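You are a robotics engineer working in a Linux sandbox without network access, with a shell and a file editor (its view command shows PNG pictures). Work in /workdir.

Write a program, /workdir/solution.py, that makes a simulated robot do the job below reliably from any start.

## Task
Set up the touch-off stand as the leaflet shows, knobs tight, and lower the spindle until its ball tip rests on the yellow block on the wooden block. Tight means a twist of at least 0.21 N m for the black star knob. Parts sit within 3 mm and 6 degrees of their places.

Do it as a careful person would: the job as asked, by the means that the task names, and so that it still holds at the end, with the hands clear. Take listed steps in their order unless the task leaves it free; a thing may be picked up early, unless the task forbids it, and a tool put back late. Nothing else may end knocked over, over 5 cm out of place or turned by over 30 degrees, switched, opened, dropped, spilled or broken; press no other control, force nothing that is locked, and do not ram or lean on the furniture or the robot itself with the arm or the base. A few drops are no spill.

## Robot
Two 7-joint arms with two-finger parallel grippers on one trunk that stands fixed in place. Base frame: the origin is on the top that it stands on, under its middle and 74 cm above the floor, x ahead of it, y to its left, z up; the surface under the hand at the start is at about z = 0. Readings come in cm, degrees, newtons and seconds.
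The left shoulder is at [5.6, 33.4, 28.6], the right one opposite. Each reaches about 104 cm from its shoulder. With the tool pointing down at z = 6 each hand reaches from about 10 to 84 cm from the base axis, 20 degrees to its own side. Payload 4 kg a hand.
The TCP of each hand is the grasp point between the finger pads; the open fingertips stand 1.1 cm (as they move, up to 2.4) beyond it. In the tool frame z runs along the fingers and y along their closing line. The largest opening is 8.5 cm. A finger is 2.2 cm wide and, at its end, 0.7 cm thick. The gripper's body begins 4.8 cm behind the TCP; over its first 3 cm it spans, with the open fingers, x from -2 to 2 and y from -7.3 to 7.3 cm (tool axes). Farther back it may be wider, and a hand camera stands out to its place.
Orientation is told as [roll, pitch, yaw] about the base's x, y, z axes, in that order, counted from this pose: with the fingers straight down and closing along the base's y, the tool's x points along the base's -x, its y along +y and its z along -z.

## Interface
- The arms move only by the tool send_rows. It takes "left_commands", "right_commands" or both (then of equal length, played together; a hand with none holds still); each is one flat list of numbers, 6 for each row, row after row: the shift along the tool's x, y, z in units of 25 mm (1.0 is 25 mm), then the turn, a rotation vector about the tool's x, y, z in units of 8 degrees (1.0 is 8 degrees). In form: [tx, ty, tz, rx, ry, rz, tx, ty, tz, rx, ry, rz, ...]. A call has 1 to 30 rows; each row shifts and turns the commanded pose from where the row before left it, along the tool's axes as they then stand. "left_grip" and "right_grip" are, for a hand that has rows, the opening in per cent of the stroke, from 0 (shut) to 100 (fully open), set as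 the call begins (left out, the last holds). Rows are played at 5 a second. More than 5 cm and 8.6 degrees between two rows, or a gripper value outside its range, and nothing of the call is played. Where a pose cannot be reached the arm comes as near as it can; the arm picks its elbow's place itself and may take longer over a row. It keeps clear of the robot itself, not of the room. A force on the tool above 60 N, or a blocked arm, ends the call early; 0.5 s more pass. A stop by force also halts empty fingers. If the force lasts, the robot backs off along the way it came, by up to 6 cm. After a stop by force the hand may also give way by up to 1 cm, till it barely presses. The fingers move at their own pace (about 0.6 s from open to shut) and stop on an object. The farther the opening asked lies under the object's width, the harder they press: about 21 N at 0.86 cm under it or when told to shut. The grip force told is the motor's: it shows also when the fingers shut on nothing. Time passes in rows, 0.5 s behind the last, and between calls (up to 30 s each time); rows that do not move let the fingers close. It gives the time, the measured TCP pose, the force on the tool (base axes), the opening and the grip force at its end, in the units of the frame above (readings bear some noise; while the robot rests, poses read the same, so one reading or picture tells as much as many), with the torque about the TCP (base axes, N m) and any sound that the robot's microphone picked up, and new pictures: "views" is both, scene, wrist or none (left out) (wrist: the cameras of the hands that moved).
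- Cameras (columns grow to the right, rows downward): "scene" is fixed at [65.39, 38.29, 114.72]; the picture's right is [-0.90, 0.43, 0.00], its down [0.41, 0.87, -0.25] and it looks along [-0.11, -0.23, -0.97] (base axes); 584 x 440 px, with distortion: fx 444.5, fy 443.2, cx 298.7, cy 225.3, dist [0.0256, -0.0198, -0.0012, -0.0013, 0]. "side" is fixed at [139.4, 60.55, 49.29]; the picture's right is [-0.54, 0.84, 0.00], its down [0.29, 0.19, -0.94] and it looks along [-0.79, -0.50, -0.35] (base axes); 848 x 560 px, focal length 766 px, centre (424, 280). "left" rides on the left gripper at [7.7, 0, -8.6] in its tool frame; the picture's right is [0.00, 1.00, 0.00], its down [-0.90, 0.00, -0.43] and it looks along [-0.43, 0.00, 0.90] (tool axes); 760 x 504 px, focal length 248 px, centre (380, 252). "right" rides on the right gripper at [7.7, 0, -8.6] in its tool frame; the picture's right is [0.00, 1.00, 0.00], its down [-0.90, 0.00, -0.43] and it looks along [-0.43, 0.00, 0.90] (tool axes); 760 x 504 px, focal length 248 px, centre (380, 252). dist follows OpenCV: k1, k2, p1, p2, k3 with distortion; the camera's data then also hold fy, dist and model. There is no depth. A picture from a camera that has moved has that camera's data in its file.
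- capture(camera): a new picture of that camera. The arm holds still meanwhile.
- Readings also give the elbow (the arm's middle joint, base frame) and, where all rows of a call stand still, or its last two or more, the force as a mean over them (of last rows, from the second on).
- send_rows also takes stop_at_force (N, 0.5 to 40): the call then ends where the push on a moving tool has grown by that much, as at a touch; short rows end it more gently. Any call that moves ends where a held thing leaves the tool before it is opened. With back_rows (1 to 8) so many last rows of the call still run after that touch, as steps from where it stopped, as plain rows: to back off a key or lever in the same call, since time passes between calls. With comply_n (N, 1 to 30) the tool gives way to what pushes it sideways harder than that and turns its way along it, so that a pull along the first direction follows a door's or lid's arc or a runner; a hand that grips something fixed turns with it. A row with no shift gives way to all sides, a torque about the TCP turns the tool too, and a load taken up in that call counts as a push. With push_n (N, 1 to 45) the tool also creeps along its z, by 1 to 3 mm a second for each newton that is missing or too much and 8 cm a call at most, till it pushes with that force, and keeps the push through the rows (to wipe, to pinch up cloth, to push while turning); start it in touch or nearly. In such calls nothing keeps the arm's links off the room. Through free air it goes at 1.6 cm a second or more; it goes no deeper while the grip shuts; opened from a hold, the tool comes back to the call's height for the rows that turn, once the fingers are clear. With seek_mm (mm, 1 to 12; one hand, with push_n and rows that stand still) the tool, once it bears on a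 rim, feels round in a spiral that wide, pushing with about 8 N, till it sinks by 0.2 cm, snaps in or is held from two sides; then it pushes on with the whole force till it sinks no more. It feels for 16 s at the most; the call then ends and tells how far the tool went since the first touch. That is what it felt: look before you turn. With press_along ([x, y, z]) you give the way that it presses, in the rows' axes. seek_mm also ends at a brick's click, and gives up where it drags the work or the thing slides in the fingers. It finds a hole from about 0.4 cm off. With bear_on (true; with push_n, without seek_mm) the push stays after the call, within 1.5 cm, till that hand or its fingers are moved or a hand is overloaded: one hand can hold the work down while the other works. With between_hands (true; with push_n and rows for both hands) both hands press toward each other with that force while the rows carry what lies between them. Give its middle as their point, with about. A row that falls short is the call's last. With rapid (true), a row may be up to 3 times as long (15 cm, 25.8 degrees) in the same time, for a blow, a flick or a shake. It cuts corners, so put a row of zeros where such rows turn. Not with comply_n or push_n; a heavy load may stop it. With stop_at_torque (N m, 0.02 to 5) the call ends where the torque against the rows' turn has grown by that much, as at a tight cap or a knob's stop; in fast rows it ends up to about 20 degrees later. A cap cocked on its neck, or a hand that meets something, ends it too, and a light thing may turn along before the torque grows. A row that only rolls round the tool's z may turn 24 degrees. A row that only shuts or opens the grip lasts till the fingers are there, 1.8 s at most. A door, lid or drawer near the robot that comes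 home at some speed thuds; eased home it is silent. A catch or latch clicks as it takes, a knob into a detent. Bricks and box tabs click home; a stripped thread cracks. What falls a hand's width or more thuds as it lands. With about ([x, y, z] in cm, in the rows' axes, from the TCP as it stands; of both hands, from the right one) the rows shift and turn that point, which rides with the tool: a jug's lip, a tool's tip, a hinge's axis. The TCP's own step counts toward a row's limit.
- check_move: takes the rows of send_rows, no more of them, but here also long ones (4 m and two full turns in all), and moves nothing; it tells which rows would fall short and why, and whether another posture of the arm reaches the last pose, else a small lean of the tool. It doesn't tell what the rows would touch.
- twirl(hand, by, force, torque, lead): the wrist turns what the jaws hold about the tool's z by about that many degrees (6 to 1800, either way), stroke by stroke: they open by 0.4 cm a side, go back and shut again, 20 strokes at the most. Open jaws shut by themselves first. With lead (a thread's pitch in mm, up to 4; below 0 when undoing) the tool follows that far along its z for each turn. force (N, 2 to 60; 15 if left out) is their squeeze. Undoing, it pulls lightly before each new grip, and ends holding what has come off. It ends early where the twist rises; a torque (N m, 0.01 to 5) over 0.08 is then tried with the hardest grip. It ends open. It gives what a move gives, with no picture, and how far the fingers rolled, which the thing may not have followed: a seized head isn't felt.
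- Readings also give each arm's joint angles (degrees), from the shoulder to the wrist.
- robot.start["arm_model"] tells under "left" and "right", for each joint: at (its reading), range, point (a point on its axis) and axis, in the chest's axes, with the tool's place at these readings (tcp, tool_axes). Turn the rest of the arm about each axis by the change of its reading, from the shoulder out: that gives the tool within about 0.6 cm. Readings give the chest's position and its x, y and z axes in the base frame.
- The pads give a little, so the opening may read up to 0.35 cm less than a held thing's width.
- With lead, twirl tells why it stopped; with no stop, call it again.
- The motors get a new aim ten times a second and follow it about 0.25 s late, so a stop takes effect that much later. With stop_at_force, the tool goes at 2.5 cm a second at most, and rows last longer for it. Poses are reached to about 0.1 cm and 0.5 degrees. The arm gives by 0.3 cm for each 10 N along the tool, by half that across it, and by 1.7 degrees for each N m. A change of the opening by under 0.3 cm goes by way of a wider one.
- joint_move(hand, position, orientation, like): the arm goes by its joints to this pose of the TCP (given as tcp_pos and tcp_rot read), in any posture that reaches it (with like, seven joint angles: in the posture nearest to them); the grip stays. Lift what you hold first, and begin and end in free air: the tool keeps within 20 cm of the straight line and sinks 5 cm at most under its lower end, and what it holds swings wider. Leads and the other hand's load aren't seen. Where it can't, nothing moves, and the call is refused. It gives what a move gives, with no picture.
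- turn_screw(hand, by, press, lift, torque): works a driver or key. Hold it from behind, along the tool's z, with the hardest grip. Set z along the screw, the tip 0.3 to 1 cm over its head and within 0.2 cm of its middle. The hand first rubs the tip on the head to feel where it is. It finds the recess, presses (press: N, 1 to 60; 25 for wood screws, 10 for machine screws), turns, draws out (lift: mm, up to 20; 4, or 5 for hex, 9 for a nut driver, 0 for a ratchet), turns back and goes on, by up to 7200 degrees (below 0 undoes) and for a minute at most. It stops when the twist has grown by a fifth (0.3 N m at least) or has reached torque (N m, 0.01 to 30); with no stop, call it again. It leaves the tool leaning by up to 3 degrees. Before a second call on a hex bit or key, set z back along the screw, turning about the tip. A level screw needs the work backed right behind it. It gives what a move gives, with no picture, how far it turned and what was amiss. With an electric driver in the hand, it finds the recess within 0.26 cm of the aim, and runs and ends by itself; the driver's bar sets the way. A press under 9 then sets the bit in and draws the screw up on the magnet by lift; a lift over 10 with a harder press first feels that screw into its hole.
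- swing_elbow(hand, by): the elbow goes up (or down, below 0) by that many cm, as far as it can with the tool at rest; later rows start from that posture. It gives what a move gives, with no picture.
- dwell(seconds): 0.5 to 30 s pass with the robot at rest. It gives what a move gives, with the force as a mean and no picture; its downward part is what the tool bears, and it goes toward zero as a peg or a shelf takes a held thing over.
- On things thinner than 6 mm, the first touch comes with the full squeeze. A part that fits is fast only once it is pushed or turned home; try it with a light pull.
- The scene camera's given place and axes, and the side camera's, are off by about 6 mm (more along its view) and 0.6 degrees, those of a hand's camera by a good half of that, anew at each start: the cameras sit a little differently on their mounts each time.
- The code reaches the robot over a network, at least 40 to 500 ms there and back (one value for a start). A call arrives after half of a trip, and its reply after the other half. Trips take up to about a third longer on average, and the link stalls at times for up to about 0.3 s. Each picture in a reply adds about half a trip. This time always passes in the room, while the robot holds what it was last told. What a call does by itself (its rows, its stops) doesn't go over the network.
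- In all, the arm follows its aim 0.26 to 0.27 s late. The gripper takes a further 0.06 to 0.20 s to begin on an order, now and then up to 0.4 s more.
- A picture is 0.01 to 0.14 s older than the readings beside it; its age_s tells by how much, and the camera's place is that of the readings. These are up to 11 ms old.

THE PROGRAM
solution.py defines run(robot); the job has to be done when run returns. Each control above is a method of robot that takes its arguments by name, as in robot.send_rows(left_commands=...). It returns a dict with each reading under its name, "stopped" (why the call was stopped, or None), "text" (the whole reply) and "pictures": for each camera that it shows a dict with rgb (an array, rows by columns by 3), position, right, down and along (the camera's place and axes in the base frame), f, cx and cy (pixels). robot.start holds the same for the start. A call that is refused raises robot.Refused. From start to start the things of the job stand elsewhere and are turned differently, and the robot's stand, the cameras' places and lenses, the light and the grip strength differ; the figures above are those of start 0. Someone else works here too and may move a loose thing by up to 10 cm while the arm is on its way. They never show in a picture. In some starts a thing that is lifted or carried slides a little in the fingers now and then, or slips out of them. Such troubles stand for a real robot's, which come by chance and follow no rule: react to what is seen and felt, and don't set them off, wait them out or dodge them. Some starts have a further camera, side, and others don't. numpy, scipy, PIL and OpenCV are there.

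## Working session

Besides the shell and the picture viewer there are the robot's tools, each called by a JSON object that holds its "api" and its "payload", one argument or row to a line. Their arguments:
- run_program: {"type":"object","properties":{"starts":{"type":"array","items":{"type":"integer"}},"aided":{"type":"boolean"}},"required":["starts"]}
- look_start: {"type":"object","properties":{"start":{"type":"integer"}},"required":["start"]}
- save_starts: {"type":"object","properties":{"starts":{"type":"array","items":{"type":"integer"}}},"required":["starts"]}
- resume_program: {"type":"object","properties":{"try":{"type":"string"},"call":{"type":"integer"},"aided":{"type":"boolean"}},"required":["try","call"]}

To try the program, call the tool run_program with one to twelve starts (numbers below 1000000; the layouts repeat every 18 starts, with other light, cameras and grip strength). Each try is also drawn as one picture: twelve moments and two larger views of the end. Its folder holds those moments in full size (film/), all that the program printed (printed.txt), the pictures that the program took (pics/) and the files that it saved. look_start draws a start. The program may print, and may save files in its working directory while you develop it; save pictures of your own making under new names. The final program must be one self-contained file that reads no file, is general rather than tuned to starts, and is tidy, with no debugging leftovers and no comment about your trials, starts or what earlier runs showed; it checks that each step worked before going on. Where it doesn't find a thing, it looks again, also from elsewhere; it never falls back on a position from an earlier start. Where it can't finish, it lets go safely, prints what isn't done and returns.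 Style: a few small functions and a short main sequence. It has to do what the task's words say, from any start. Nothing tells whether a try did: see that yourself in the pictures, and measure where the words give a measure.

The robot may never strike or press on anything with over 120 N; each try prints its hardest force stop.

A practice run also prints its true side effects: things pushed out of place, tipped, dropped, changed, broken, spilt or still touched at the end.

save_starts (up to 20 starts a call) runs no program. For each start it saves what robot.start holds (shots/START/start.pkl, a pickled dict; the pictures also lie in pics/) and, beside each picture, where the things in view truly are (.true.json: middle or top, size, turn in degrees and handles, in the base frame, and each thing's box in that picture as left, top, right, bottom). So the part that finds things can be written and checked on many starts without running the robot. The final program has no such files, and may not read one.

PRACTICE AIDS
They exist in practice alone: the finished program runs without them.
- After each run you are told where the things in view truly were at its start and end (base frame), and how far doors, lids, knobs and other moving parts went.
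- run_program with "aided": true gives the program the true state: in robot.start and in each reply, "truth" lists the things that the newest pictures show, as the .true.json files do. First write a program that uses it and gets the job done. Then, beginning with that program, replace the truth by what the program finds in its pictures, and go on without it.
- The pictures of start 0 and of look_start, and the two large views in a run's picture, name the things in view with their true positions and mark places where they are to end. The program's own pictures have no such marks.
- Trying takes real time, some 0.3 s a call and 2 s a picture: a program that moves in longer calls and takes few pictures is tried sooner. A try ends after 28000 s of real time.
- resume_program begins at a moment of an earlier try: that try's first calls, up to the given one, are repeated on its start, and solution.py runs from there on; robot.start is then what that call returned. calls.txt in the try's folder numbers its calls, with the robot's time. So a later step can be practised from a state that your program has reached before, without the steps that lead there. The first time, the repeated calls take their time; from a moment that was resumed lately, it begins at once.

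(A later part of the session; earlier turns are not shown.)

```bash
cd /workdir; cat src/a_geom.py src/b_models.py
```

```text
"""Set up the touch-off stand as its leaflet shows.

Every thing has a model that is matched to the pictures by colour and then by its edges. Grips and arm postures are
chosen against these models. Lengths are in cm and angles in degrees; a pose is a 4 x 4 matrix in the base frame.
"""
import itertools
import warnings
from contextlib import contextmanager, suppress
from dataclasses import dataclass, field, replace
from operator import itemgetter

import cv2
import numpy as np
from numpy.linalg import inv, norm
from scipy.sparse.csgraph import dijkstra
from scipy.spatial.transform import Rotation

BOTH = (-1, 1)
RANDOM = np.random.default_rng(0)


class Trouble(Exception):
    """A step did not go as planned."""


class Refusal(Trouble):
    """The robot would not make a move."""


# ---------------------------------------------------------------- poses and shapes


def shift(x=0.0, y=0.0, z=0.0):
    """Translations; the arguments may be arrays."""
    offset = np.stack(np.broadcast_arrays(x, y, z), -1)
    pose = np.tile(np.eye(4), offset.shape[:-1] + (1, 1))
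    pose[..., :3, 3] = offset
    return pose


def turn(axis, angle):
    """Rotations about 'x', 'y' or 'z'; the angle may be an array."""
    angle = np.radians(angle)
    i, j = {"x": (1, 2), "y": (2, 0), "z": (0, 1)}[axis]
    pose = np.tile(np.eye(4), np.shape(angle) + (1, 1))
    pose[..., i, i] = pose[..., j, j] = np.cos(angle)
    pose[..., j, i], pose[..., i, j] = np.sin(angle), -np.sin(angle)
    return pose


def motion(step):
    """The poses of steps, each a shift and a rotation vector."""
    pose = shift(*step[..., :3].T)
    pose[..., :3, :3] = Rotation.from_rotvec(step[..., 3:], degrees=True).as_matrix()
    return pose


def step_of(pose):
    return np.concatenate([pose[..., :3, 3], Rotation.from_matrix(pose[..., :3, :3]).as_rotvec(degrees=True)], -1)


def apply(pose, points):
    return points @ np.swapaxes(pose[..., :3, :3], -1, -2) + pose[..., None, :3, 3]


def unit(v):
    return v / np.maximum(norm(v, axis=-1, keepdims=True), 1e-9)


def tilt(z):
    """How far a unit vector with this upward part leans from straight up."""
    return np.degrees(np.arccos(np.clip(z, -1, 1)))


def grid(*ranges):
    return np.stack(np.meshgrid(*ranges, indexing="ij"), -1).reshape(-1, len(ranges)).astype(float)


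def slab(colour, z0, z1, a, b=None, r=None, x=0.0, y=0.0):
    """An upright prism with half sizes a, b and corner radius r; with a alone, a cylinder."""
    return colour, (x, y, z0, z1, a, a if b is None else b, a if r is None else r)


def outline(a, b, r, spacing):
    """Evenly spaced points and outward normals round a rounded rectangle."""
    angle = np.radians(np.r_[np.arange(0.01, 360, 4.999), 360.01])
    normal = np.c_[np.cos(angle), np.sin(angle)]
    point = np.sign(normal) * [a - r, b - r] + r * normal
    run = np.r_[0, np.cumsum(norm(np.diff(point, axis=0), axis=1))]
    at = np.linspace(0, run[-1], max(8, int(run[-1] / spacing)), endpoint=False)
    point = np.c_[np.interp(at, run, point[:, 0]), np.interp(at, run, point[:, 1])]
    return point, unit(point - np.clip(point, [r - a, r - b], [a - r, b - r]))


class Shape:
    """A solid made of prisms, painted in their order. A 'hole' is cut out; an 'any' prism has no set look."""

    def __init__(self, *slabs):
        self.colours = np.array([colour for colour, _ in slabs])
        self.prisms = np.array([sizes for _, sizes in slabs], np.float32)
        self.hollow, self.painted = self.colours == "hole", ~np.isin(self.colours, ("hole", "any"))
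        x, y, z0, z1, a, b, _ = self.prisms[~self.hollow].T
        self.low, self.high = np.min([x - a, y - b, z0], 1), np.max([x + a, y + b, z1], 1)
        self.middle, self.radius = (self.low + self.high) / 2, norm(self.high - self.low) / 2
        self.spacing = 0.1 + self.radius / 60
        ends = [np.vstack([self.rim(prism, z) for z in prism[2:4]]) for prism in self.prisms]
        self.hulls = [rims[:, :3] for rims, hollow in zip(ends, self.hollow) if not hollow]
        self.points = np.vstack(self.hulls)
        self.rims = np.vstack([rims[self.visible(rims, colour)] for rims, colour in zip(ends, self.colours)])

    def visible(self, rims, colour):
        """Which rim points make an edge: those on the surface that have no prism of their colour beside them."""
        beside = self.distances(rims[:, :3] + 0.03 * np.cross(rims[:, 3:], [0, 0, 1]))[:, self.colours == colour]
        return (abs(self.distance(rims[:, :3])) < 0.006) & (beside.min(1) > 0.002) & (colour != "any")

    def distances(self, points):
        """Signed distance of points from each prism."""
        x, y, z0, z1, a, b, r = self.prisms.T
        px, py, pz = np.moveaxis(points.astype(np.float32), -1, 0)[..., None]
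        dx, dy, dz = abs(px - x) - (a - r), abs(py - y) - (b - r), np.maximum(z0 - pz, pz - z1)
        side = np.sqrt(np.maximum(dx, 0) ** 2 + np.maximum(dy, 0) ** 2) + np.minimum(np.maximum(dx, dy), 0) - r
        return np.sqrt(np.maximum(side, 0) ** 2 + np.maximum(dz, 0) ** 2) + np.minimum(np.maximum(side, dz), 0)

    def distance(self, points):
        each = self.distances(points)
        return np.maximum(each[..., ~self.hollow].min(-1), -each[..., self.hollow].min(-1, initial=1e3))

    def rim(self, prism, z):
        """Points and tangents round a prism's end, or round a hole's mouth."""
        x, y, _, _, a, b, r = prism
        z = np.clip(z, self.low[2], self.high[2])
        point, normal = outline(a, b, r, self.spacing)
        return np.c_[point + [x, y], np.full(len(point), z), -normal[:, 1], normal[:, 0], np.zeros(len(point))]

    def edges(self, eye):
        """Points and tangents of the rims and side contours that can be seen from the eye."""
        rows = [self.rims]
        for (x, y, z0, z1, a, b, r), side in itertools.product(self.prisms[self.painted], BOTH):
            corner = np.zeros(2)
            for _ in range(2):
                ray = eye[:2] - [x, y] - corner
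                angle = np.arctan2(ray[1], ray[0]) + side * np.arccos(min(1, r / norm(ray)))
                normal = np.array([np.cos(angle), np.sin(angle)])
                corner = np.sign(normal) * [a - r, b - r]
            heights = np.arange(z0 + self.spacing / 2, z1, self.spacing)
            rows.append(np.reshape([(*(corner + r * normal + [x, y]), z, 0, 0, 1) for z in heights], (-1, 6)))
        rows = np.vstack(rows)
        sight = rows[:, None, :3] + unit(eye - rows[:, None, :3]) * np.geomspace(0.1, self.radius, 16)[:, None]
        return rows[self.distance(sight).min(1) > -0.012]

    def cast(self, eyes, count):
        """Rays from each eye at and around the shape: a point on each, and its colour ('around' for a near miss)."""
        pad = 0.5 + self.radius / 12
        spread = np.arange(count)[:, None] * [0.8192, 0.6710, 0.5497] % 1
        aims = self.low - pad + spread * (self.high - self.low + 2 * pad)
        rays = unit(aims - eyes[:, None])
        points = aims - rays * (((aims - self.middle) * rays).sum(-1, keepdims=True) + self.radius)
        nearest = np.inf
        for _ in range(20):
            gap = np.clip(self.distance(points), 0, self.radius)
            points, nearest = points + rays * gap[..., None], np.minimum(nearest, gap)
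        touched = (self.distances(points) < 0.06) & ~self.hollow
        colours = self.colours[len(self.colours) - 1 - touched[..., ::-1].argmax(-1)]
        hit = nearest < 0.05
        return np.where(hit[..., None], points, aims), np.where(hit, colours, np.where(nearest > 0.07, "around", "any"))

    def balls(self):
        """Balls (x, y, z, radius, margin) that fill the shape's box."""
        cells = np.ceil((self.high - self.low) / 1.8)
        size = (self.high - self.low) / cells
        centres = self.low + size * (grid(*map(np.arange, cells)) + 0.5)
        return np.c_[centres, np.tile([norm(size) / 2.5, 0], (len(centres), 1))]

    def moved(self, pose, axes, steps):
        """The pose after steps along and about the axes of another pose, laid through the shape's middle."""
        pivot = axes.copy()
        pivot[:3, 3] = apply(pose, self.middle[None])[0]
        return pivot @ motion(steps) @ inv(pivot) @ pose


# ---------------------------------------------------------------- the things of the job

PLATE_TOP, PIN_X, POST_X, POST_TOP = 1.4, 4.7, 8.8, 11.75
STAND = Shape(
    slab("plate", 0, PLATE_TOP, 13.5, 6, 0.2),
    slab("yellow", PLATE_TOP - 0.02, PLATE_TOP + 0.003, 6.05, 0.7, 0.02, y=-4.95),
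    *[slab("white", PLATE_TOP - 0.02, PLATE_TOP, 0.43, x=12.3 * i, y=4.8 * j) for i in BOTH for j in BOTH],
    *[slab("any", PLATE_TOP, PLATE_TOP + 1.3, 0.42, x=PIN_X * i) for i in BOTH],
    *[slab("cream", PLATE_TOP, POST_TOP, 1.2, x=POST_X * i) for i in BOTH],
    *[slab("steel", POST_TOP, POST_TOP + 1.2, 0.59, x=POST_X * i) for i in BOTH],
    *[slab("steel", POST_TOP, POST_TOP + 2.55, 0.35, x=POST_X * i) for i in BOTH])
HOLDER = Shape(slab("white", 0, 0.6, 4.15, 3, 0.3), slab("white", 0.6, 8, 2.65), slab("hole", 1, 10, 1.95))
LEAFLET = Shape(slab("any", -7, -0.1, 21, 14.85, 0.02), slab("white", -0.1, 0, 21, 14.85, 0.02))
WOOD = Shape(slab("wood", 0, 3.6, 6, 2.7, 0.2), slab("steel", 3.6, 4.1, 5.98, 2.68, 0.2),
             slab("wood", 3.5, 3.6, 3.08, 2.08, 0.05), slab("hole", 3.6, 6, 3.08, 2.08, 0.05),
             *[slab("hole", -2, 6, 0.48, x=PIN_X * i) for i in BOTH])
YELLOW = Shape(slab("yellow", 0, 1.73, 3, 2, 0.6), slab("any", 1.7, 2.39, 2.6, 1.6, 0.45),
               slab("yellow", 2.38, 2.39, 2.6, 1.6, 0.45), slab("yellow", 2.39, 2.394, 2.15, 1.2, 0.5),
               slab("yellow", 2.394, 2.398, 1.92, 0.97, 0.3))
BRIDGE = Shape(slab("blue", 0, 1.6, 10.28, 2.68, 0.2), slab("hole", -2, 4, 2.2),
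               *[slab("hole", -2, 4, 0.66, x=POST_X * i) for i in BOTH])
BUSHING = Shape(slab("yellow", 0, 2.2, 2.13), slab("yellow", 2.2, 3.1, 2.52), slab("hole", -2, 5, 1.88),
                slab("hole", 2.95, 5, 2.04))
KNOB = Shape(slab("yellow", 0, 1.3, 0.9), slab("black", 1.3, 2.3, 1.36),
             *[slab("black", 1.3, 2.3, 0.44, x=x, y=y) for x, y in 1.16 * turn("z", range(0, 360, 60))[:, :2, 0]])
SPINDLE = Shape(slab("red", 0.05, 0.58, 0.3), slab("any", 0.5, 2.2, 0.1), slab("black", 2.2, 3.25, 0.81),
                slab("any", 3.25, 4.2, 1.25), slab("steel", 4.2, 11.17, 1.8), slab("red", 9.8, 10.58, 1.82),
                slab("black", 11.17, 12.72, 1.81))


POLE = [(Shape(slab("any", 0, 5, 5.6), slab("any", 5, 12, 4), slab("any", 7.3, 10.2, 8.7, 2.7, 1, x=-1.5)), shift()),
        (Shape(slab("any", 0, 80, 2.6)), shift(z=10) @ turn("y", -10.5))]
UPRIGHT, ON_END, ON_SIDE, INVERTED = turn("y", 0), turn("y", 90), turn("x", 90), turn("y", 180)


def resting(shape, *turns):
    """Poses of the shape, turned in these ways, that lie on the plane z = 0 with its middle over the origin."""
    return np.array([shift(*-apply(way, shape.middle[None])[0, :2], -apply(way, shape.points)[:, 2].min()) @ way
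                     for way in turns])


@dataclass(eq=False)
class Thing:
    name: str
    shape: Shape
    colour: str  # the colour to look for
    rests: np.ndarray  # the ways it can lie; each needs no fewer turnings than the one before
    holds: list = ()  # where to grip it: a frame with y along the closing line, and the width there
    symmetry: int = 2  # so many turns about its z look alike
    seat: np.ndarray = None  # its place on the stand
    entry: float = 0  # how far over its seat it may first touch
    fall: float = 0  # how far over its seat it is let go
    lean: float = 40  # how far from straight down the hand may lean there
    pose: np.ndarray = None  # None while it is not known where it is
    seated: bool = False
    jams: int = 0  # how often it has not come home in the present grip
    last: np.ndarray = None  # where it was when it was lost
    missed: list = field(default_factory=list)  # places where it seemed to be and was not

    def middle(self, pose=None):
        return apply(self.pose if pose is None else pose, self.shape.middle[None])[..., 0, :]

    def lose(self):
        self.last, self.pose = self.middle(), None

    def doubt(self, pose):
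        """How much less a sighting counts if it is an unusual one, or one that has misled before."""
        misled = sum(norm(self.middle(pose) - spot) < 3 for spot in self.missed)
        return 0.1 * (pose[2, :3] @ self.rests[0, 2, :3] < 0.7) + 0.15 * misled

    def alike(self):
        return turn("z", np.arange(self.symmetry) * 360 / self.symmetry)

    def nearest(self, pose, wanted):
        """Of the poses that look like this one, the nearest to the wanted one."""
        return min(pose @ self.alike(), key=lambda each: norm((each - wanted)[:3, :3]))


def parts_in_order():
    """The loose parts in the leaflet's order."""
    def knob(name, x):
        rests = resting(KNOB, UPRIGHT, *turn("y", [65, 90]) @ turn("z", 30), INVERTED)
        return Thing(name, KNOB, "black", rests, [(shift(z=1.85), 3.1)], 24, shift(x, 0, 13.4), entry=1, fall=0.75, lean=1)

    return [
        Thing("wooden block", WOOD, "wood", resting(WOOD, UPRIGHT, ON_END, ON_SIDE, INVERTED),
              [(shift(x, 0, 2.9), 5.4) for x in (0, 1.8)] + [(shift(z=2.05) @ ON_SIDE, 4.1)], 2,
              shift(z=PLATE_TOP), entry=1.3),
        Thing("yellow block", YELLOW, "yellow", resting(YELLOW, UPRIGHT, ON_SIDE, ON_END, INVERTED),
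              [(shift(z=1.35), 4), (shift(z=1.35) @ turn("z", 90), 6)], 2, shift(z=5), entry=0.5),
        Thing("bridge", BRIDGE, "blue", resting(BRIDGE, UPRIGHT), [(shift(x, 0, 0.95), 5.36) for x in (0, 2)], 2,
              shift(z=11.8), entry=2.6),
        knob("first knob", -POST_X), knob("second knob", POST_X),
        Thing("bushing", BUSHING, "yellow", resting(BUSHING, UPRIGHT, turn("y", 80), INVERTED), [(shift(z=2.65), 5.05)],
              24, shift(z=11.2), entry=2.2, fall=0.7),
        Thing("spindle", SPINDLE, "red", resting(SPINDLE, ON_END), [(shift(z=z), 3.6) for z in (9.2, 10.6)], 24,
              shift(z=7.4), entry=7, lean=100)]
```

```bash
cd /workdir; cat src/c_view.py
```

```text
# ---------------------------------------------------------------- seeing

# The hue, saturation and log brightness (against the table's) between which each colour lies.
COLOURS = {"table": (-175, -125, 0.115, 0.32, -3, 3), "blue": (110, 165, 0.25, 3, -3, 3),
           "yellow": (-100, -63, 0.36, 3, -3, 3), "wood": (-54, -25, 0.3, 0.9, -3, 3), "red": (-18, 8, 0.45, 3, -3, 3),
           "plate": (-22, 10, 0.11, 0.33, -3, 3), "cream": (-88, -58, 0.16, 0.29, -0.5, 3),
           "steel": (-180, 180, 0, 0.09, -3, 3), "black": (-180, 180, 0, 0.1, -4, -0.1),
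           "white": (-180, 180, 0, 0.13, 0, 3)}
GREY = np.array([0.17, 0.1, 0], np.float32)  # a neutral tone against the table's green


def camera_pose(picture):
    return np.vstack([np.transpose([picture[key] for key in ("right", "down", "along", "position")]), [0, 0, 0, 1]])


class View:
    """A picture with its camera's pose. Pixels that show the robot's balls (rows of x, y, z, radius) are left out."""

    def __init__(self, picture, pose, balls):
        self.pose = pose
        self.focal = np.array([picture["f"], picture.get("fy", picture["f"])])
        self.centre = np.array([picture["cx"], picture["cy"]]) - 0.5
        rgb = np.ascontiguousarray(picture["rgb"][..., :3], np.uint8)
        if "dist" in picture:
            lens = np.vstack([np.c_[np.diag(self.focal), self.centre], [0, 0, 1]])
            rgb = cv2.undistort(rgb, lens, np.array(picture["dist"], float))
        self.rgb = cv2.GaussianBlur(rgb.astype(np.float32), (0, 0), 0.6)
        self.clear = cv2.copyMakeBorder(np.ones_like(rgb[4:-4, 4:-4, 0]), 4, 4, 4, 4, cv2.BORDER_CONSTANT)
        ring = outline(1, 1, 1, 0.5)[0]
        for *centre, radius in balls:
            ray = unit(centre - self.pose[:3, 3])
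            across = unit(np.cross(ray, self.pose[:3, 0] + 0.01))
            self.cover(self.clear, centre + (radius * 1.1 + 0.1) * ring @ [across, np.cross(ray, across)])
        self.likeness = self.sort_colours()

    def sort_colours(self):
        """For each colour, how much each pixel is like it. The greenest large part of the table is the standard."""
        red, green, blue = np.moveaxis(np.log(self.rgb + 4), 2, 0)
        tone = np.dstack([red - green, blue - green, green])
        at = self.pixels(grid(range(6, 90, 2), range(-42, 42, 2), [0]))
        sample = tone[at][self.clear[at] > 0]
        if len(sample) < 60:
            sample = np.array([[-0.14, -0.15, 4.75]], np.float32)
        greenness = sample[:, :2].sum(1)
        tone -= np.median(sample[abs(greenness - np.quantile(greenness, 0.25, method="lower")) < 0.07], 0) + GREY
        u, v, light = np.moveaxis(tone, 2, 0)
        hue, strength = np.degrees(np.arctan2(v, u)), np.hypot(u, v)
        return {colour: np.clip(1 - abs(hue - hue.clip(h0, h1)) * strength / 3.5 - abs(light - light.clip(l0, l1)) / 0.35
                                - abs(strength - strength.clip(s0, s1)) / (0.05 + s0 / 4), 0, 1)
                for colour, (h0, h1, s0, s1, l0, l1) in COLOURS.items()}

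    def cover(self, mask, points):
        """Blank the outline of these points in a mask."""
        points = points[apply(inv(self.pose), points)[:, 2] > 1]
        if len(points) > 2:
            cv2.fillConvexPoly(mask, cv2.convexHull(self.project(points).round().astype(np.int32)), 0)

    def project(self, points, mount=np.eye(4)):
        seen = apply(inv(self.pose @ mount), points)
        at = seen[..., :2] / np.maximum(seen[..., 2:], 0.5) * self.focal + self.centre
        return np.where(seen[..., 2:] > 0.5, at, -99)

    def pixels(self, points):
        """Row and column of each point; those outside the picture fall on its blanked border."""
        at = np.clip(self.project(points) + 0.5, 0, np.array(self.clear.shape[::-1]) - 1).astype(int)
        return at[..., 1], at[..., 0]

    def match(self, shape, pose, mount, reach):
        """Edge points of the shape, the nearest strong edge within reach (cm) across each, and that direction."""
        edges = shape.edges((inv(pose) @ self.pose @ mount)[:3, 3])
        at = self.project(apply(pose, edges[:, :3]), mount)
        across = unit(self.project(apply(pose, edges[:, :3] + 0.02 * edges[:, 3:]), mount) - at)[:, ::-1] * [1, -1]
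        reach = max(1.6, reach * self.focal[0] / norm(pose[:3, 3] - self.pose[:3, 3]))
        steps = np.arange(-reach - 1, reach + 1.01, 1 / 3)
        line = (at[:, None] + across[:, None] * steps[:, None]).astype(np.float32)
        shown = cv2.remap(self.clear, line, None, cv2.INTER_NEAREST).all(1)
        colours = cv2.remap(self.rgb, line, None, cv2.INTER_CUBIC)
        slope = norm(colours[:, 4:] - colours[:, :-4], axis=2)
        before, here, after = slope[:, :-2], slope[:, 1:-1], slope[:, 2:]
        merit = here * (here > before) * (here >= after) * (here > 5) * np.exp(-(steps[3:-3] / reach) ** 2)
        offset = steps[3:-3] + (before - after) / np.minimum(6 * (before - 2 * here + after), -1e-6)
        offset = offset[np.arange(len(at)), merit.argmax(1)]
        good = shown & (merit.max(1) > 0)
        return edges[good, :3], (at + across * offset[:, None])[good], across[good], reach, shown.sum()


class Pattern:
    """Scores poses of a shape, from -1 to 1, by the colours that a view shows on and around it."""

    def __init__(self, shape, view, mask):
        self.shape, self.view, self.mask = shape, view, mask
        self.least = 0.35 if shape is LEAFLET else 0.75  # the share that has to show for a full score
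        colours, like = sorted(set(shape.colours[shape.painted])), view.likeness
        self.labels = np.array(colours + ["around"])
        ground = np.max([like[colour] for colour in ("table", "plate", "blue") if colour not in colours], 0)
        around = ground - np.max([like[colour] for colour in colours], 0)
        self.evidence = np.array([like[colour] - ground for colour in colours] + [around]) * mask

    def scores(self, poses, count=240):
        """Scores for rows of poses; each row is taken to show the side that its first pose shows."""
        points, colours = self.shape.cast((inv(poses[:, 0]) @ self.view.pose)[:, :3, 3], count)
        member = colours[..., None] == self.labels
        weight = (member / np.sqrt(member.sum(1, keepdims=True) + 8)).sum(2)
        weight = np.stack([weight * ~member[..., -1], weight * member[..., -1]], -1)
        weight /= weight.sum(1, keepdims=True) + 1e-9
        at = self.view.pixels(apply(poses, points[:, None]))
        seen, shown = self.evidence[(member.argmax(2)[:, None], *at)] @ weight, self.mask[at] @ weight
        return seen / np.maximum(shown, self.least) @ [0.6, 0.4]

    def settle(self, pose, slack, axes=np.eye(4)):
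        """The score and the best pose within about slack along and about the axes."""
        for scale in (1, 0.5, 0.25, 0.12):
            steps = np.vstack([np.zeros(6), RANDOM.normal(size=(300, 6)) * slack * scale])
            scores = self.scores(self.shape.moved(pose, axes, steps)[None], 600)[0]
            pose = self.shape.moved(pose, axes, steps[np.argsort(-scores)[:5]].mean(0))
        return scores.max(), pose

    def spots(self, colour, low, high, count):
        """The places that show most of the colour, on the level from corner low to corner high."""
        xs, ys = (np.arange(low[k], high[k], 0.5) for k in (0, 1))
        spots = grid(xs, ys, [low[2]])
        shown = np.maximum(self.evidence[(list(self.labels).index(colour), *self.view.pixels(spots))], 0)
        blur = float(np.sort(self.shape.high - self.shape.low)[1]) / 1.5
        shown = cv2.GaussianBlur(shown.reshape(len(xs), len(ys)), (0, 0), blur, borderType=cv2.BORDER_CONSTANT).ravel()
        for _ in range(count):
            if shown.max() > 0.06:
                yield spots[shown.argmax(), :2]
                shown[norm(spots - spots[shown.argmax()], axis=1) < self.shape.radius + 1] = 0

    def search(self, rests, spots, level):
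        """Scores and poses of the ways to lie on a level that suit each of the spots best."""
        ways = (turn("z", range(0, 360, 15))[:, None] @ rests).reshape(-1, 4, 4)
        reach = self.shape.radius / 2
        offsets = np.vstack([[0, 0], grid(*[np.linspace(-reach, reach, 8)] * 2)])
        for spot in spots:
            poses = shift(*(spot + offsets).T, level) @ ways[:, None]
            scores = self.scores(poses).reshape(-1, len(rests), len(offsets))
            for k in np.flatnonzero(scores.max((0, 2)) > max(0.2, scores.max() - 0.15)):
                yaw, at = np.unravel_index(scores[:, k].argmax(), scores[:, k].shape)
                yield self.settle(poses[yaw * len(rests) + k, at], np.array([reach / 4] * 2 + [0, 0, 0, 7]))


def fit(shape, pose, views, slack, axes=np.eye(4), mount_slack=(0,) * 6, reach=0.3):
    """Fit a pose, and perhaps the camera's mount, to the edges in the views.

    slack says how far the shape may shift along and turn about the axes. Returns the pose, the change of the mount
    and the share of the edges that were met."""
    slack, x = np.r_[slack, mount_slack], np.zeros(12)
    free = np.flatnonzero(slack)

    def placed(x):
        return shape.moved(pose, axes, x[:6] * slack[:6]), motion(x[6:] * slack[6:])

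    def misses(x):
        body, mount = placed(x)
        return np.concatenate([((view.project(apply(body, points), mount) - at) * across).sum(1)
                               for view, (points, at, across, _, _) in zip(views, matches)])

    for reach in np.geomspace(reach, 0.08, 7):
        matches = [view.match(shape, *placed(x), reach) for view in views]
        width = np.concatenate([np.full(len(match[0]), match[3] / 3) for match in matches])
        for _ in range(3):
            miss = misses(x)
            rate = np.transpose([(misses(x + 1e-4 * np.eye(12)[k]) - miss) / 1e-4 for k in free])
            weight = 0.05 / (width ** 2 + miss ** 2)
            x[free] -= np.linalg.solve(rate.T * weight @ rate + np.eye(len(free)), rate.T @ (weight * miss) + x[free])
    return *placed(x), (abs(misses(x)) < 0.8).sum() / (sum(match[4] for match in matches) + 10)
```

```bash
cd /workdir; cat src/d_arm.py src/e_room.py
```

```text
# ---------------------------------------------------------------- the arms

UPPER_ARM, FOREARM, HAND = 42.08, 31.44, 30.95
LIMITS = np.array([168, 120, 168, 142, 168, 113, 168])
SWIVELS = np.array([0, -20, 20, -45, 45])
DOWN = turn("y", 180)  # the tool with its fingers straight down
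STROKE = 8.5
LINK_BALLS = np.array([(0, 0, -back, 6, 1.5) for back in np.linspace(0, 28, 5)])
ARM_SHAPES = [Shape(slab("any", -28.6, 0, 5.5)), Shape(slab("any", -UPPER_ARM - 6, 6, 7)),
              Shape(slab("any", -FOREARM, 6, 7)), Shape(slab("any", -HAND, -16, 6.5), slab("any", -16, 2.5, 9))]


def fingertip(width):
    """How far the fingertips stand beyond the TCP at this opening."""
    return np.sqrt(5.75 ** 2 - (3.7 - (STROKE - width) / 2) ** 2) - 3.3


def hand_balls(width, opening):
    """Balls (x, y, z, radius, margin) that fill the hand, with its fingers anywhere from the opening to the width."""
    y, z = opening / 2, fingertip(width)
    half = [(x, y + 0.35, z - back, 0.35, 0.1) for x in (-0.8, 0, 0.8) for back in (0.3, 1.1)]
    half += [(x, y + 0.65, z - back, 0.65, 0.1) for x in (-0.5, 0.5) for back in (2, 3.1)]
    half += [(x, *at, 1.2, 0.3) for x in (-0.7, 0.7) for at in np.linspace((y + 1.7, z - 4.9), (5.5, -9.2), 4)]
    half += [(0, 2, -6.8, 2, 0.3), (0, 2, -9, 2.1, 0.3), (5.5, 2.3, -14.5, 2.4, 0.6)]
    middle = [(0, 0, -6.8, 2, 0.3), (-3.7, 0, -9, 1.9, 0.4), (-3.7, 0, -11, 1.9, 0.4), (8.2, 0, -9.6, 1.8, 0.5),
              (5.5, 0, -11.5, 1.6, 0.5), (0, 0, -12.5, 4.1, 0.5), (0, 0, -16, 4.1, 0.5), (0, 0, -20, 4.8, 1),
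              (0, 0, -25, 5.5, 1), (0, 0, -HAND, 6, 1)]
    return np.vstack([half, np.multiply(half, [1, -1, 1, 1, 1]), middle])


def carried(poses, balls):
    """The balls as they lie at each of the poses."""
    centres = apply(poses, balls[:, :3])
    return np.concatenate([centres, np.broadcast_to(balls[:, 3:], centres.shape[:-1] + (2,))], -1)


def swing(pose):
    """The angles about z, y and z of a rotation; of the two answers, both, the second with a negative middle angle."""
    sign = np.reshape(BOTH[::-1], (2,) + (1,) * (pose.ndim - 2))
    return np.degrees(np.stack([np.arctan2(sign * pose[..., 1, 2], sign * pose[..., 0, 2]),
                                sign * np.arccos(np.clip(pose[..., 2, 2], -1, 1)),
                                np.arctan2(sign * pose[..., 2, 1], -sign * pose[..., 2, 0])], -1))


@dataclass
class Grip:
    pose: np.ndarray  # of the tool, in the part's frame
    width: float
    opening: float  # of the fingers as they come and go

    def balls(self):
        return hand_balls(self.width, self.opening)


class Arm:
    """One arm: its model, its latest readings and the calls that move it."""

    def __init__(self, robot, side):
        self.robot, self.side, self.reply = robot, side, robot.start
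        self.shoulder = np.array([6, 33 if side == "left" else -33, 28.57])
        self.signs = np.array([-1, 1, 1, 1, 1, 1, 1] if side == "left" else [1, 1, -1, 1, -1, 1, -1])
        self.mount = inv(self.pose) @ camera_pose(robot.start["pictures"][side])  # how the hand's camera sits
        self.calibrated = False
        self.part = self.grip = None  # what it holds, and how

    def read(self, name):
        return np.array(self.reply[f"{self.side}_{name}"], float)

    @property
    def pose(self):
        roll, pitch, yaw = self.read("tcp_rot")
        return shift(*self.read("tcp_pos")) @ turn("z", yaw) @ turn("y", pitch) @ turn("x", roll) @ DOWN

    @property
    def joints(self):
        return self.read("joint angles") * self.signs

    @property
    def opening(self):
        return float(np.clip(self.read("grip_width"), 0, STROKE))

    def chain(self, joints):
        """The poses of elbow, wrist and tool for postures."""
        a, b, c, d, e, f, g = np.moveaxis(joints, -1, 0)
        elbow = shift(*self.shoulder) @ turn("z", a) @ turn("y", b) @ turn("z", c) @ shift(z=UPPER_ARM)
        wrist = elbow @ turn("y", d) @ shift(z=FOREARM)
        return elbow, wrist, wrist @ turn("z", e) @ turn("y", f) @ turn("z", g + 180) @ shift(z=HAND)

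    def links(self, joints):
        """The balls of upper arm and forearm for postures."""
        return np.concatenate([carried(end, LINK_BALLS) for end in self.chain(joints)[:2]], -2)

    def solids(self, joints):
        return list(zip(ARM_SHAPES, (shift(*self.shoulder), *self.chain(joints))))

    def parked(self):
        """A posture high up and close to the arm's base."""
        return np.array([-12 * np.sign(self.shoulder[1]), -10, 0, 55, 0, 108, np.clip(self.joints[6], -150, 150)])

    def postures(self, poses):
        """For each tool pose and each swivel of the elbow the joint angles, or NaN where out of reach."""
        wrist = (poses[..., :3, 3] - HAND * poses[..., :3, 2] - self.shoulder)[..., None, :]
        span = norm(wrist, axis=-1)
        bend = tilt((span ** 2 - UPPER_ARM ** 2 - FOREARM ** 2) / (2 * UPPER_ARM * FOREARM))
        lift = tilt((span ** 2 + UPPER_ARM ** 2 - FOREARM ** 2) / (2 * UPPER_ARM * span))
        upper = (turn("z", np.degrees(np.arctan2(wrist[..., 1], wrist[..., 0]))) @ turn("y", tilt(wrist[..., 2] / span))
                 @ turn("z", SWIVELS) @ turn("y", -lift))
        first = swing(upper)
        last = swing(np.swapaxes(upper @ turn("y", bend), -1, -2) @ (poses @ turn("z", 180))[..., None, :, :])
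        first, last = np.where(abs(first[0, ..., 2:]) < 90, *first), np.where(abs(last[0, ..., :1]) < 90, *last)
        joints = np.concatenate([first, np.broadcast_to(bend[..., None], first.shape[:-1] + (1,)), last], -1)
        return np.where((abs(joints) < LIMITS).all(-1, keepdims=True) & (bend[..., None] > 14), joints, np.nan)

    def balls(self):
        """The balls of the whole arm as it stands."""
        column = [(*self.shoulder[:2], z, 6, 0) for z in np.arange(3, 42, 5)]
        hand = carried(self.pose, hand_balls(self.opening, self.opening))
        return np.vstack([column, self.links(self.joints), hand])

    def hold(self, part, grip, pose):
        """Note that a part is held, at this pose as far as the pads leave it free to lie so."""
        slide = step_of(inv(pose @ grip.pose) @ self.pose) * [1, 0, 1, 0, 1, 0]
        self.part, self.grip = part, replace(grip, pose=grip.pose @ motion(slide))
        part.pose = self.pose @ inv(self.grip.pose)

    def call(self, control, **arguments):
        """Use a control. Returns whether it was stopped."""
        try:
            self.reply = getattr(self.robot, control)(**arguments)
        except self.robot.Refused as refusal:
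            raise Refusal(f"the {self.side} arm could not move: {refusal}") from refusal
        if self.part and ("left the tool" in (self.reply["stopped"] or "") or self.opening < 1):
            part, self.part = self.part, None
            part.lose()
            raise Trouble(f"the {part.name} left the fingers")
        if self.part:
            self.part.pose = self.pose @ inv(self.grip.pose)
        return bool(self.reply["stopped"])

    def rows(self, rows, **options):
        flat = np.ravel(np.divide(rows, [2.5, 2.5, 2.5, 8, 8, 8])).tolist()
        return self.call("send_rows", **{f"{self.side}_commands": flat}, **options)

    def fingers(self, opening):
        self.rows(np.zeros((1, 6)), **{f"{self.side}_grip": min(100.0, float(opening) / STROKE * 100)})

    def slide(self, goal, pace=2.0, **options):
        """Go straight to a pose, by so many cm a row. Returns whether the hand was stopped on its way."""
        step = step_of(inv(self.pose) @ goal)
        count = int(np.clip(max(norm(step[:3]) / pace, norm(step[3:]) / 4) + 1, 2, 30))
        poses = motion(np.linspace(0, 1, count + 1)[:, None] * step)
        if self.rows(step_of(inv(poses[:-1]) @ poses[1:]), **options):
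            return True
        if norm(self.pose[:3, 3] - goal[:3, 3]) > 1:
            raise Trouble(f"the {self.side} arm fell short")
        return False

    def swing_to(self, joints):
        tool = self.chain(joints)[2]
        with warnings.catch_warnings(action="ignore"):
            angles = Rotation.from_matrix((tool @ DOWN)[:3, :3]).as_euler("xyz", degrees=True)
        if self.call("joint_move", hand=self.side, position=tool[:3, 3].tolist(), orientation=angles.tolist(),
                     like=(joints * self.signs).tolist()):
            raise Trouble(f"the {self.side} arm met something on its way")


# ---------------------------------------------------------------- the room: what is where

FLAT = np.array([0.3, 0.3, 0, 0, 0, 3])  # slack of a thing that lies on a level
ASKEW = np.array([0.5, 0.5, 0.5, 8, 8, 8])  # and of one that may lean on something
LIKELY, SURE = 0.5, 0.66  # merits of a sighting
MERIT = itemgetter(0)


class Room:
    """The robot and all that is known about the things around it."""

    def __init__(self, robot):
        self.robot, self.arms = robot, [Arm(robot, "left"), Arm(robot, "right")]
        self.cameras = [camera for camera in ("left", "right", "scene", "side") if camera in robot.start["pictures"]]
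        self.stand = Thing("stand", STAND, "plate", resting(STAND, UPRIGHT))
        self.leaflet = Thing("leaflet", LEAFLET, "white", (shift(z=13.47) @ turn("x", 60))[None])
        self.parts = parts_in_order()
        self.table = np.array([[-12, -75, 0.0], [112, 75, 0]])  # two corners
        self.wall = []

    def solids(self, *without):
        things = [thing for thing in (self.stand, self.leaflet, *self.parts) if thing.pose is not None]
        holder = [(HOLDER, self.stand.pose @ shift(21.55, -3.55))] if self.stand in things else []
        return [(thing.shape, thing.pose) for thing in things if thing not in without] + holder + POLE

    def loose(self, *without):
        return [part for part in self.parts if part.pose is not None and not part.seated and part not in without]

    def other(self, arm):
        return self.arms[arm is self.arms[0]]

    def obstacles(self, arm, *without):
        """What an arm has to keep clear of while the other one is parked."""
        other = self.other(arm)
        return self.solids(arm.part, *without) + arm.solids(arm.joints)[:1] + other.solids(other.parked())

    def clearance(self, balls, solids, limit=3.0):
        """The gap of each ball, less its margin, to the table, the wall and the solids."""
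        centres, size = balls[..., :3].astype(np.float32), balls[..., 3] + balls[..., 4]
        gap = np.minimum(centres[..., 2] - size, limit)
        for shape, pose in solids + self.wall:
            local = apply(inv(pose).astype(np.float32), centres)
            near = (abs(local - shape.middle) < (shape.high - shape.middle) + (size + gap)[..., None].clip(0)).all(-1)
            gap[near] = np.minimum(gap[near], shape.distance(local[near]) - size[near])
        return gap

    def view(self, camera, picture=None):
        picture = picture or self.robot.capture(camera=camera)["pictures"][camera]
        pose = next((arm.pose @ arm.mount for arm in self.arms if arm.side == camera), camera_pose(picture))
        return View(picture, pose, np.vstack([arm.balls() for arm in self.arms])[:, :4])

    def mask(self, view, thing, level):
        """The pixels over the table that show neither the robot nor another known thing that rises above the level."""
        beyond = np.ones_like(view.clear)
        view.cover(beyond, grid(*np.linspace(*self.table, 30).T[:2], [0]))
        mask = view.clear * (1 - beyond)
        for shape, pose in self.solids(thing):
            for hull in shape.hulls:
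                points = apply(pose, hull)
                if points[:, 2].max() > level + 0.002:
                    view.cover(mask, points)
        return mask

    def levels(self, thing):
        """Opposite corners of each level that the thing could lie on."""
        levels = [self.table]
        for base in [self.stand] + [part for part in self.parts if part.seated and part.shape in (WOOD, BRIDGE)]:
            if thing.holds:
                top = apply(base.pose, base.shape.hulls[1 if base.shape is WOOD else 0])
                levels.append(np.array([[*top[:, :2].min(0), top[:, 2].max()], top.max(0)]))
        return levels


def refine(pattern, pose, slack, axes=np.eye(4)):
    """Fit a pose to the edges in the pattern's view. Returns its merit, by edges and colours, and the pose."""
    pose, _, share = fit(pattern.shape, pose, [pattern.view], slack, axes)
    return (share + pattern.scores(pose[None, None], 900)[0, 0]) / 2, pose


def sightings(room, thing, view):
    """Merit and pose of the likeliest sightings of a thing in a view."""
    for low, high in room.levels(thing):
        pattern = Pattern(thing.shape, view, room.mask(view, thing, low[2]))
        raised = [0, 0, thing.middle(thing.rests[0])[2] * (thing is not room.stand)]
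        spots = pattern.spots(thing.colour, low + raised, high, 1 if low[2] else 3)
        found = [(score - thing.doubt(pose), pose) for score, pose in pattern.search(thing.rests, spots, low[2])]
        for score, pose in sorted(found, key=MERIT)[-2:]:
            if score > 0.3:
                merit, pose = refine(pattern, pose, FLAT)
                yield merit - thing.doubt(pose), pose


def find(room, thing, views):
    """Search the views for a thing whose place is not known."""
    best = LIKELY
    for view in views:
        for merit, pose in sightings(room, thing, view):
            if merit > best:
                best, thing.pose = merit, pose
        if best > SURE:
            return


def recognise(room, part, view, thorough):
    """Merit and pose of a part about where it should be in a close view, and how much of that place shows."""
    points = apply(part.pose, part.shape.points)
    level = max(low[2] for low, _ in room.levels(part) if low[2] < max(0, points[:, 2].min()) + 0.6)
    pattern = Pattern(part.shape, view, room.mask(view, part, level))
    shown = pattern.mask[view.pixels(points)].mean()
    found = [refine(pattern, part.pose, FLAT) if shown > 0.3 else (0, part.pose)]
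    if shown > 0.3 and (thorough or found[0][0] < SURE):
        starts = sorted(pattern.search(part.rests, [part.middle()[:2]], level), key=MERIT)[-3:]
        found += [refine(pattern, pose, FLAT) for _, pose in starts]
    merit, pose = max(found, key=lambda each: each[0] - part.doubt(each[1]))
    if thorough and shown > 0.3 and merit < SURE + 0.1:
        better, askew = refine(pattern, pattern.settle(pose, ASKEW)[1], ASKEW)
        if better > merit + 0.08 and apply(askew, part.shape.points)[:, 2].min() > level - 0.25:
            merit, pose = better, askew
    return merit, pose, shown


def study(room, part, view):
    """Bring up to date what is known of a part and its neighbours. Returns whether it was about where it should be."""
    place, merit = part.middle(), 0
    for each in [other for other in room.loose(part) if norm(other.middle() - place) < 22] + [part]:
        merit, pose, shown = recognise(room, each, view, each is part)
        if merit > LIKELY:
            each.pose = pose
        elif shown > 0.85 or each is part:
            each.lose()
    pattern = Pattern(LEAFLET, view, room.mask(view, room.leaflet, 0))
    room.leaflet.pose = max((SURE, room.leaflet.pose), refine(pattern, room.leaflet.pose, FLAT), key=MERIT)[1]
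    find_parts(room, [view])
    if part.pose is None:
        part.missed.append(place)
    return merit > LIKELY


def find_parts(room, views):
    """Search for all parts whose places are not known, the least mistakable first."""
    for part in sorted(room.parts, key=lambda part: part.shape in (YELLOW, KNOB)):
        if part.pose is None:
            find(room, part, views)


def find_leaflet(room, views):
    """The leaflet stands somewhere behind the stand; all views vote on where."""
    places = np.vstack([[0, 28], grid(range(-22, 23, 2), range(16, 43, 2))])
    poses = room.stand.pose @ shift(*places.T) @ turn("z", range(-40, 41, 5))[:, None] @ room.leaflet.rests
    patterns = [Pattern(LEAFLET, view, room.mask(view, room.leaflet, 0)) for view in views]
    votes = np.mean([pattern.scores(poses, 500) for pattern in patterns], 0)
    best = poses.reshape(-1, 4, 4)[votes.argmax()]
    merit, pose = max((refine(pattern, pattern.settle(best, FLAT * 2)[1], FLAT) for pattern in patterns), key=MERIT)
    room.leaflet.pose = pose if merit > LIKELY else None


def measure_table(room, views):
    """Find the table's edges by its colour. The wall stands along the edge behind the stand."""
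    def corners(views):
        spots = grid(range(-14, 125), range(-80, 80), [0])
        green = np.any([(view.likeness["table"] * view.clear)[view.pixels(spots)] > 0.7 for view in views], 0)
        green = cv2.morphologyEx(green.reshape(139, 160).astype(np.uint8), cv2.MORPH_OPEN, np.ones((5, 5)))
        return np.quantile(np.vstack([spots[green.ravel() > 0], [0, 0, 0]]), [0.003, 0.997], axis=0)

    room.table, behind = corners(views), np.round(room.stand.pose[:3, 1])
    edge = max((corners(views[:2]) @ behind).max(), (room.table @ behind).max() - 3)
    facing = turn("z", np.degrees(np.arctan2(behind[1], behind[0])))
    room.wall = [(Shape(slab("any", 0, 200, 10, 200, 1)), facing @ shift(edge + 10.5))]
```

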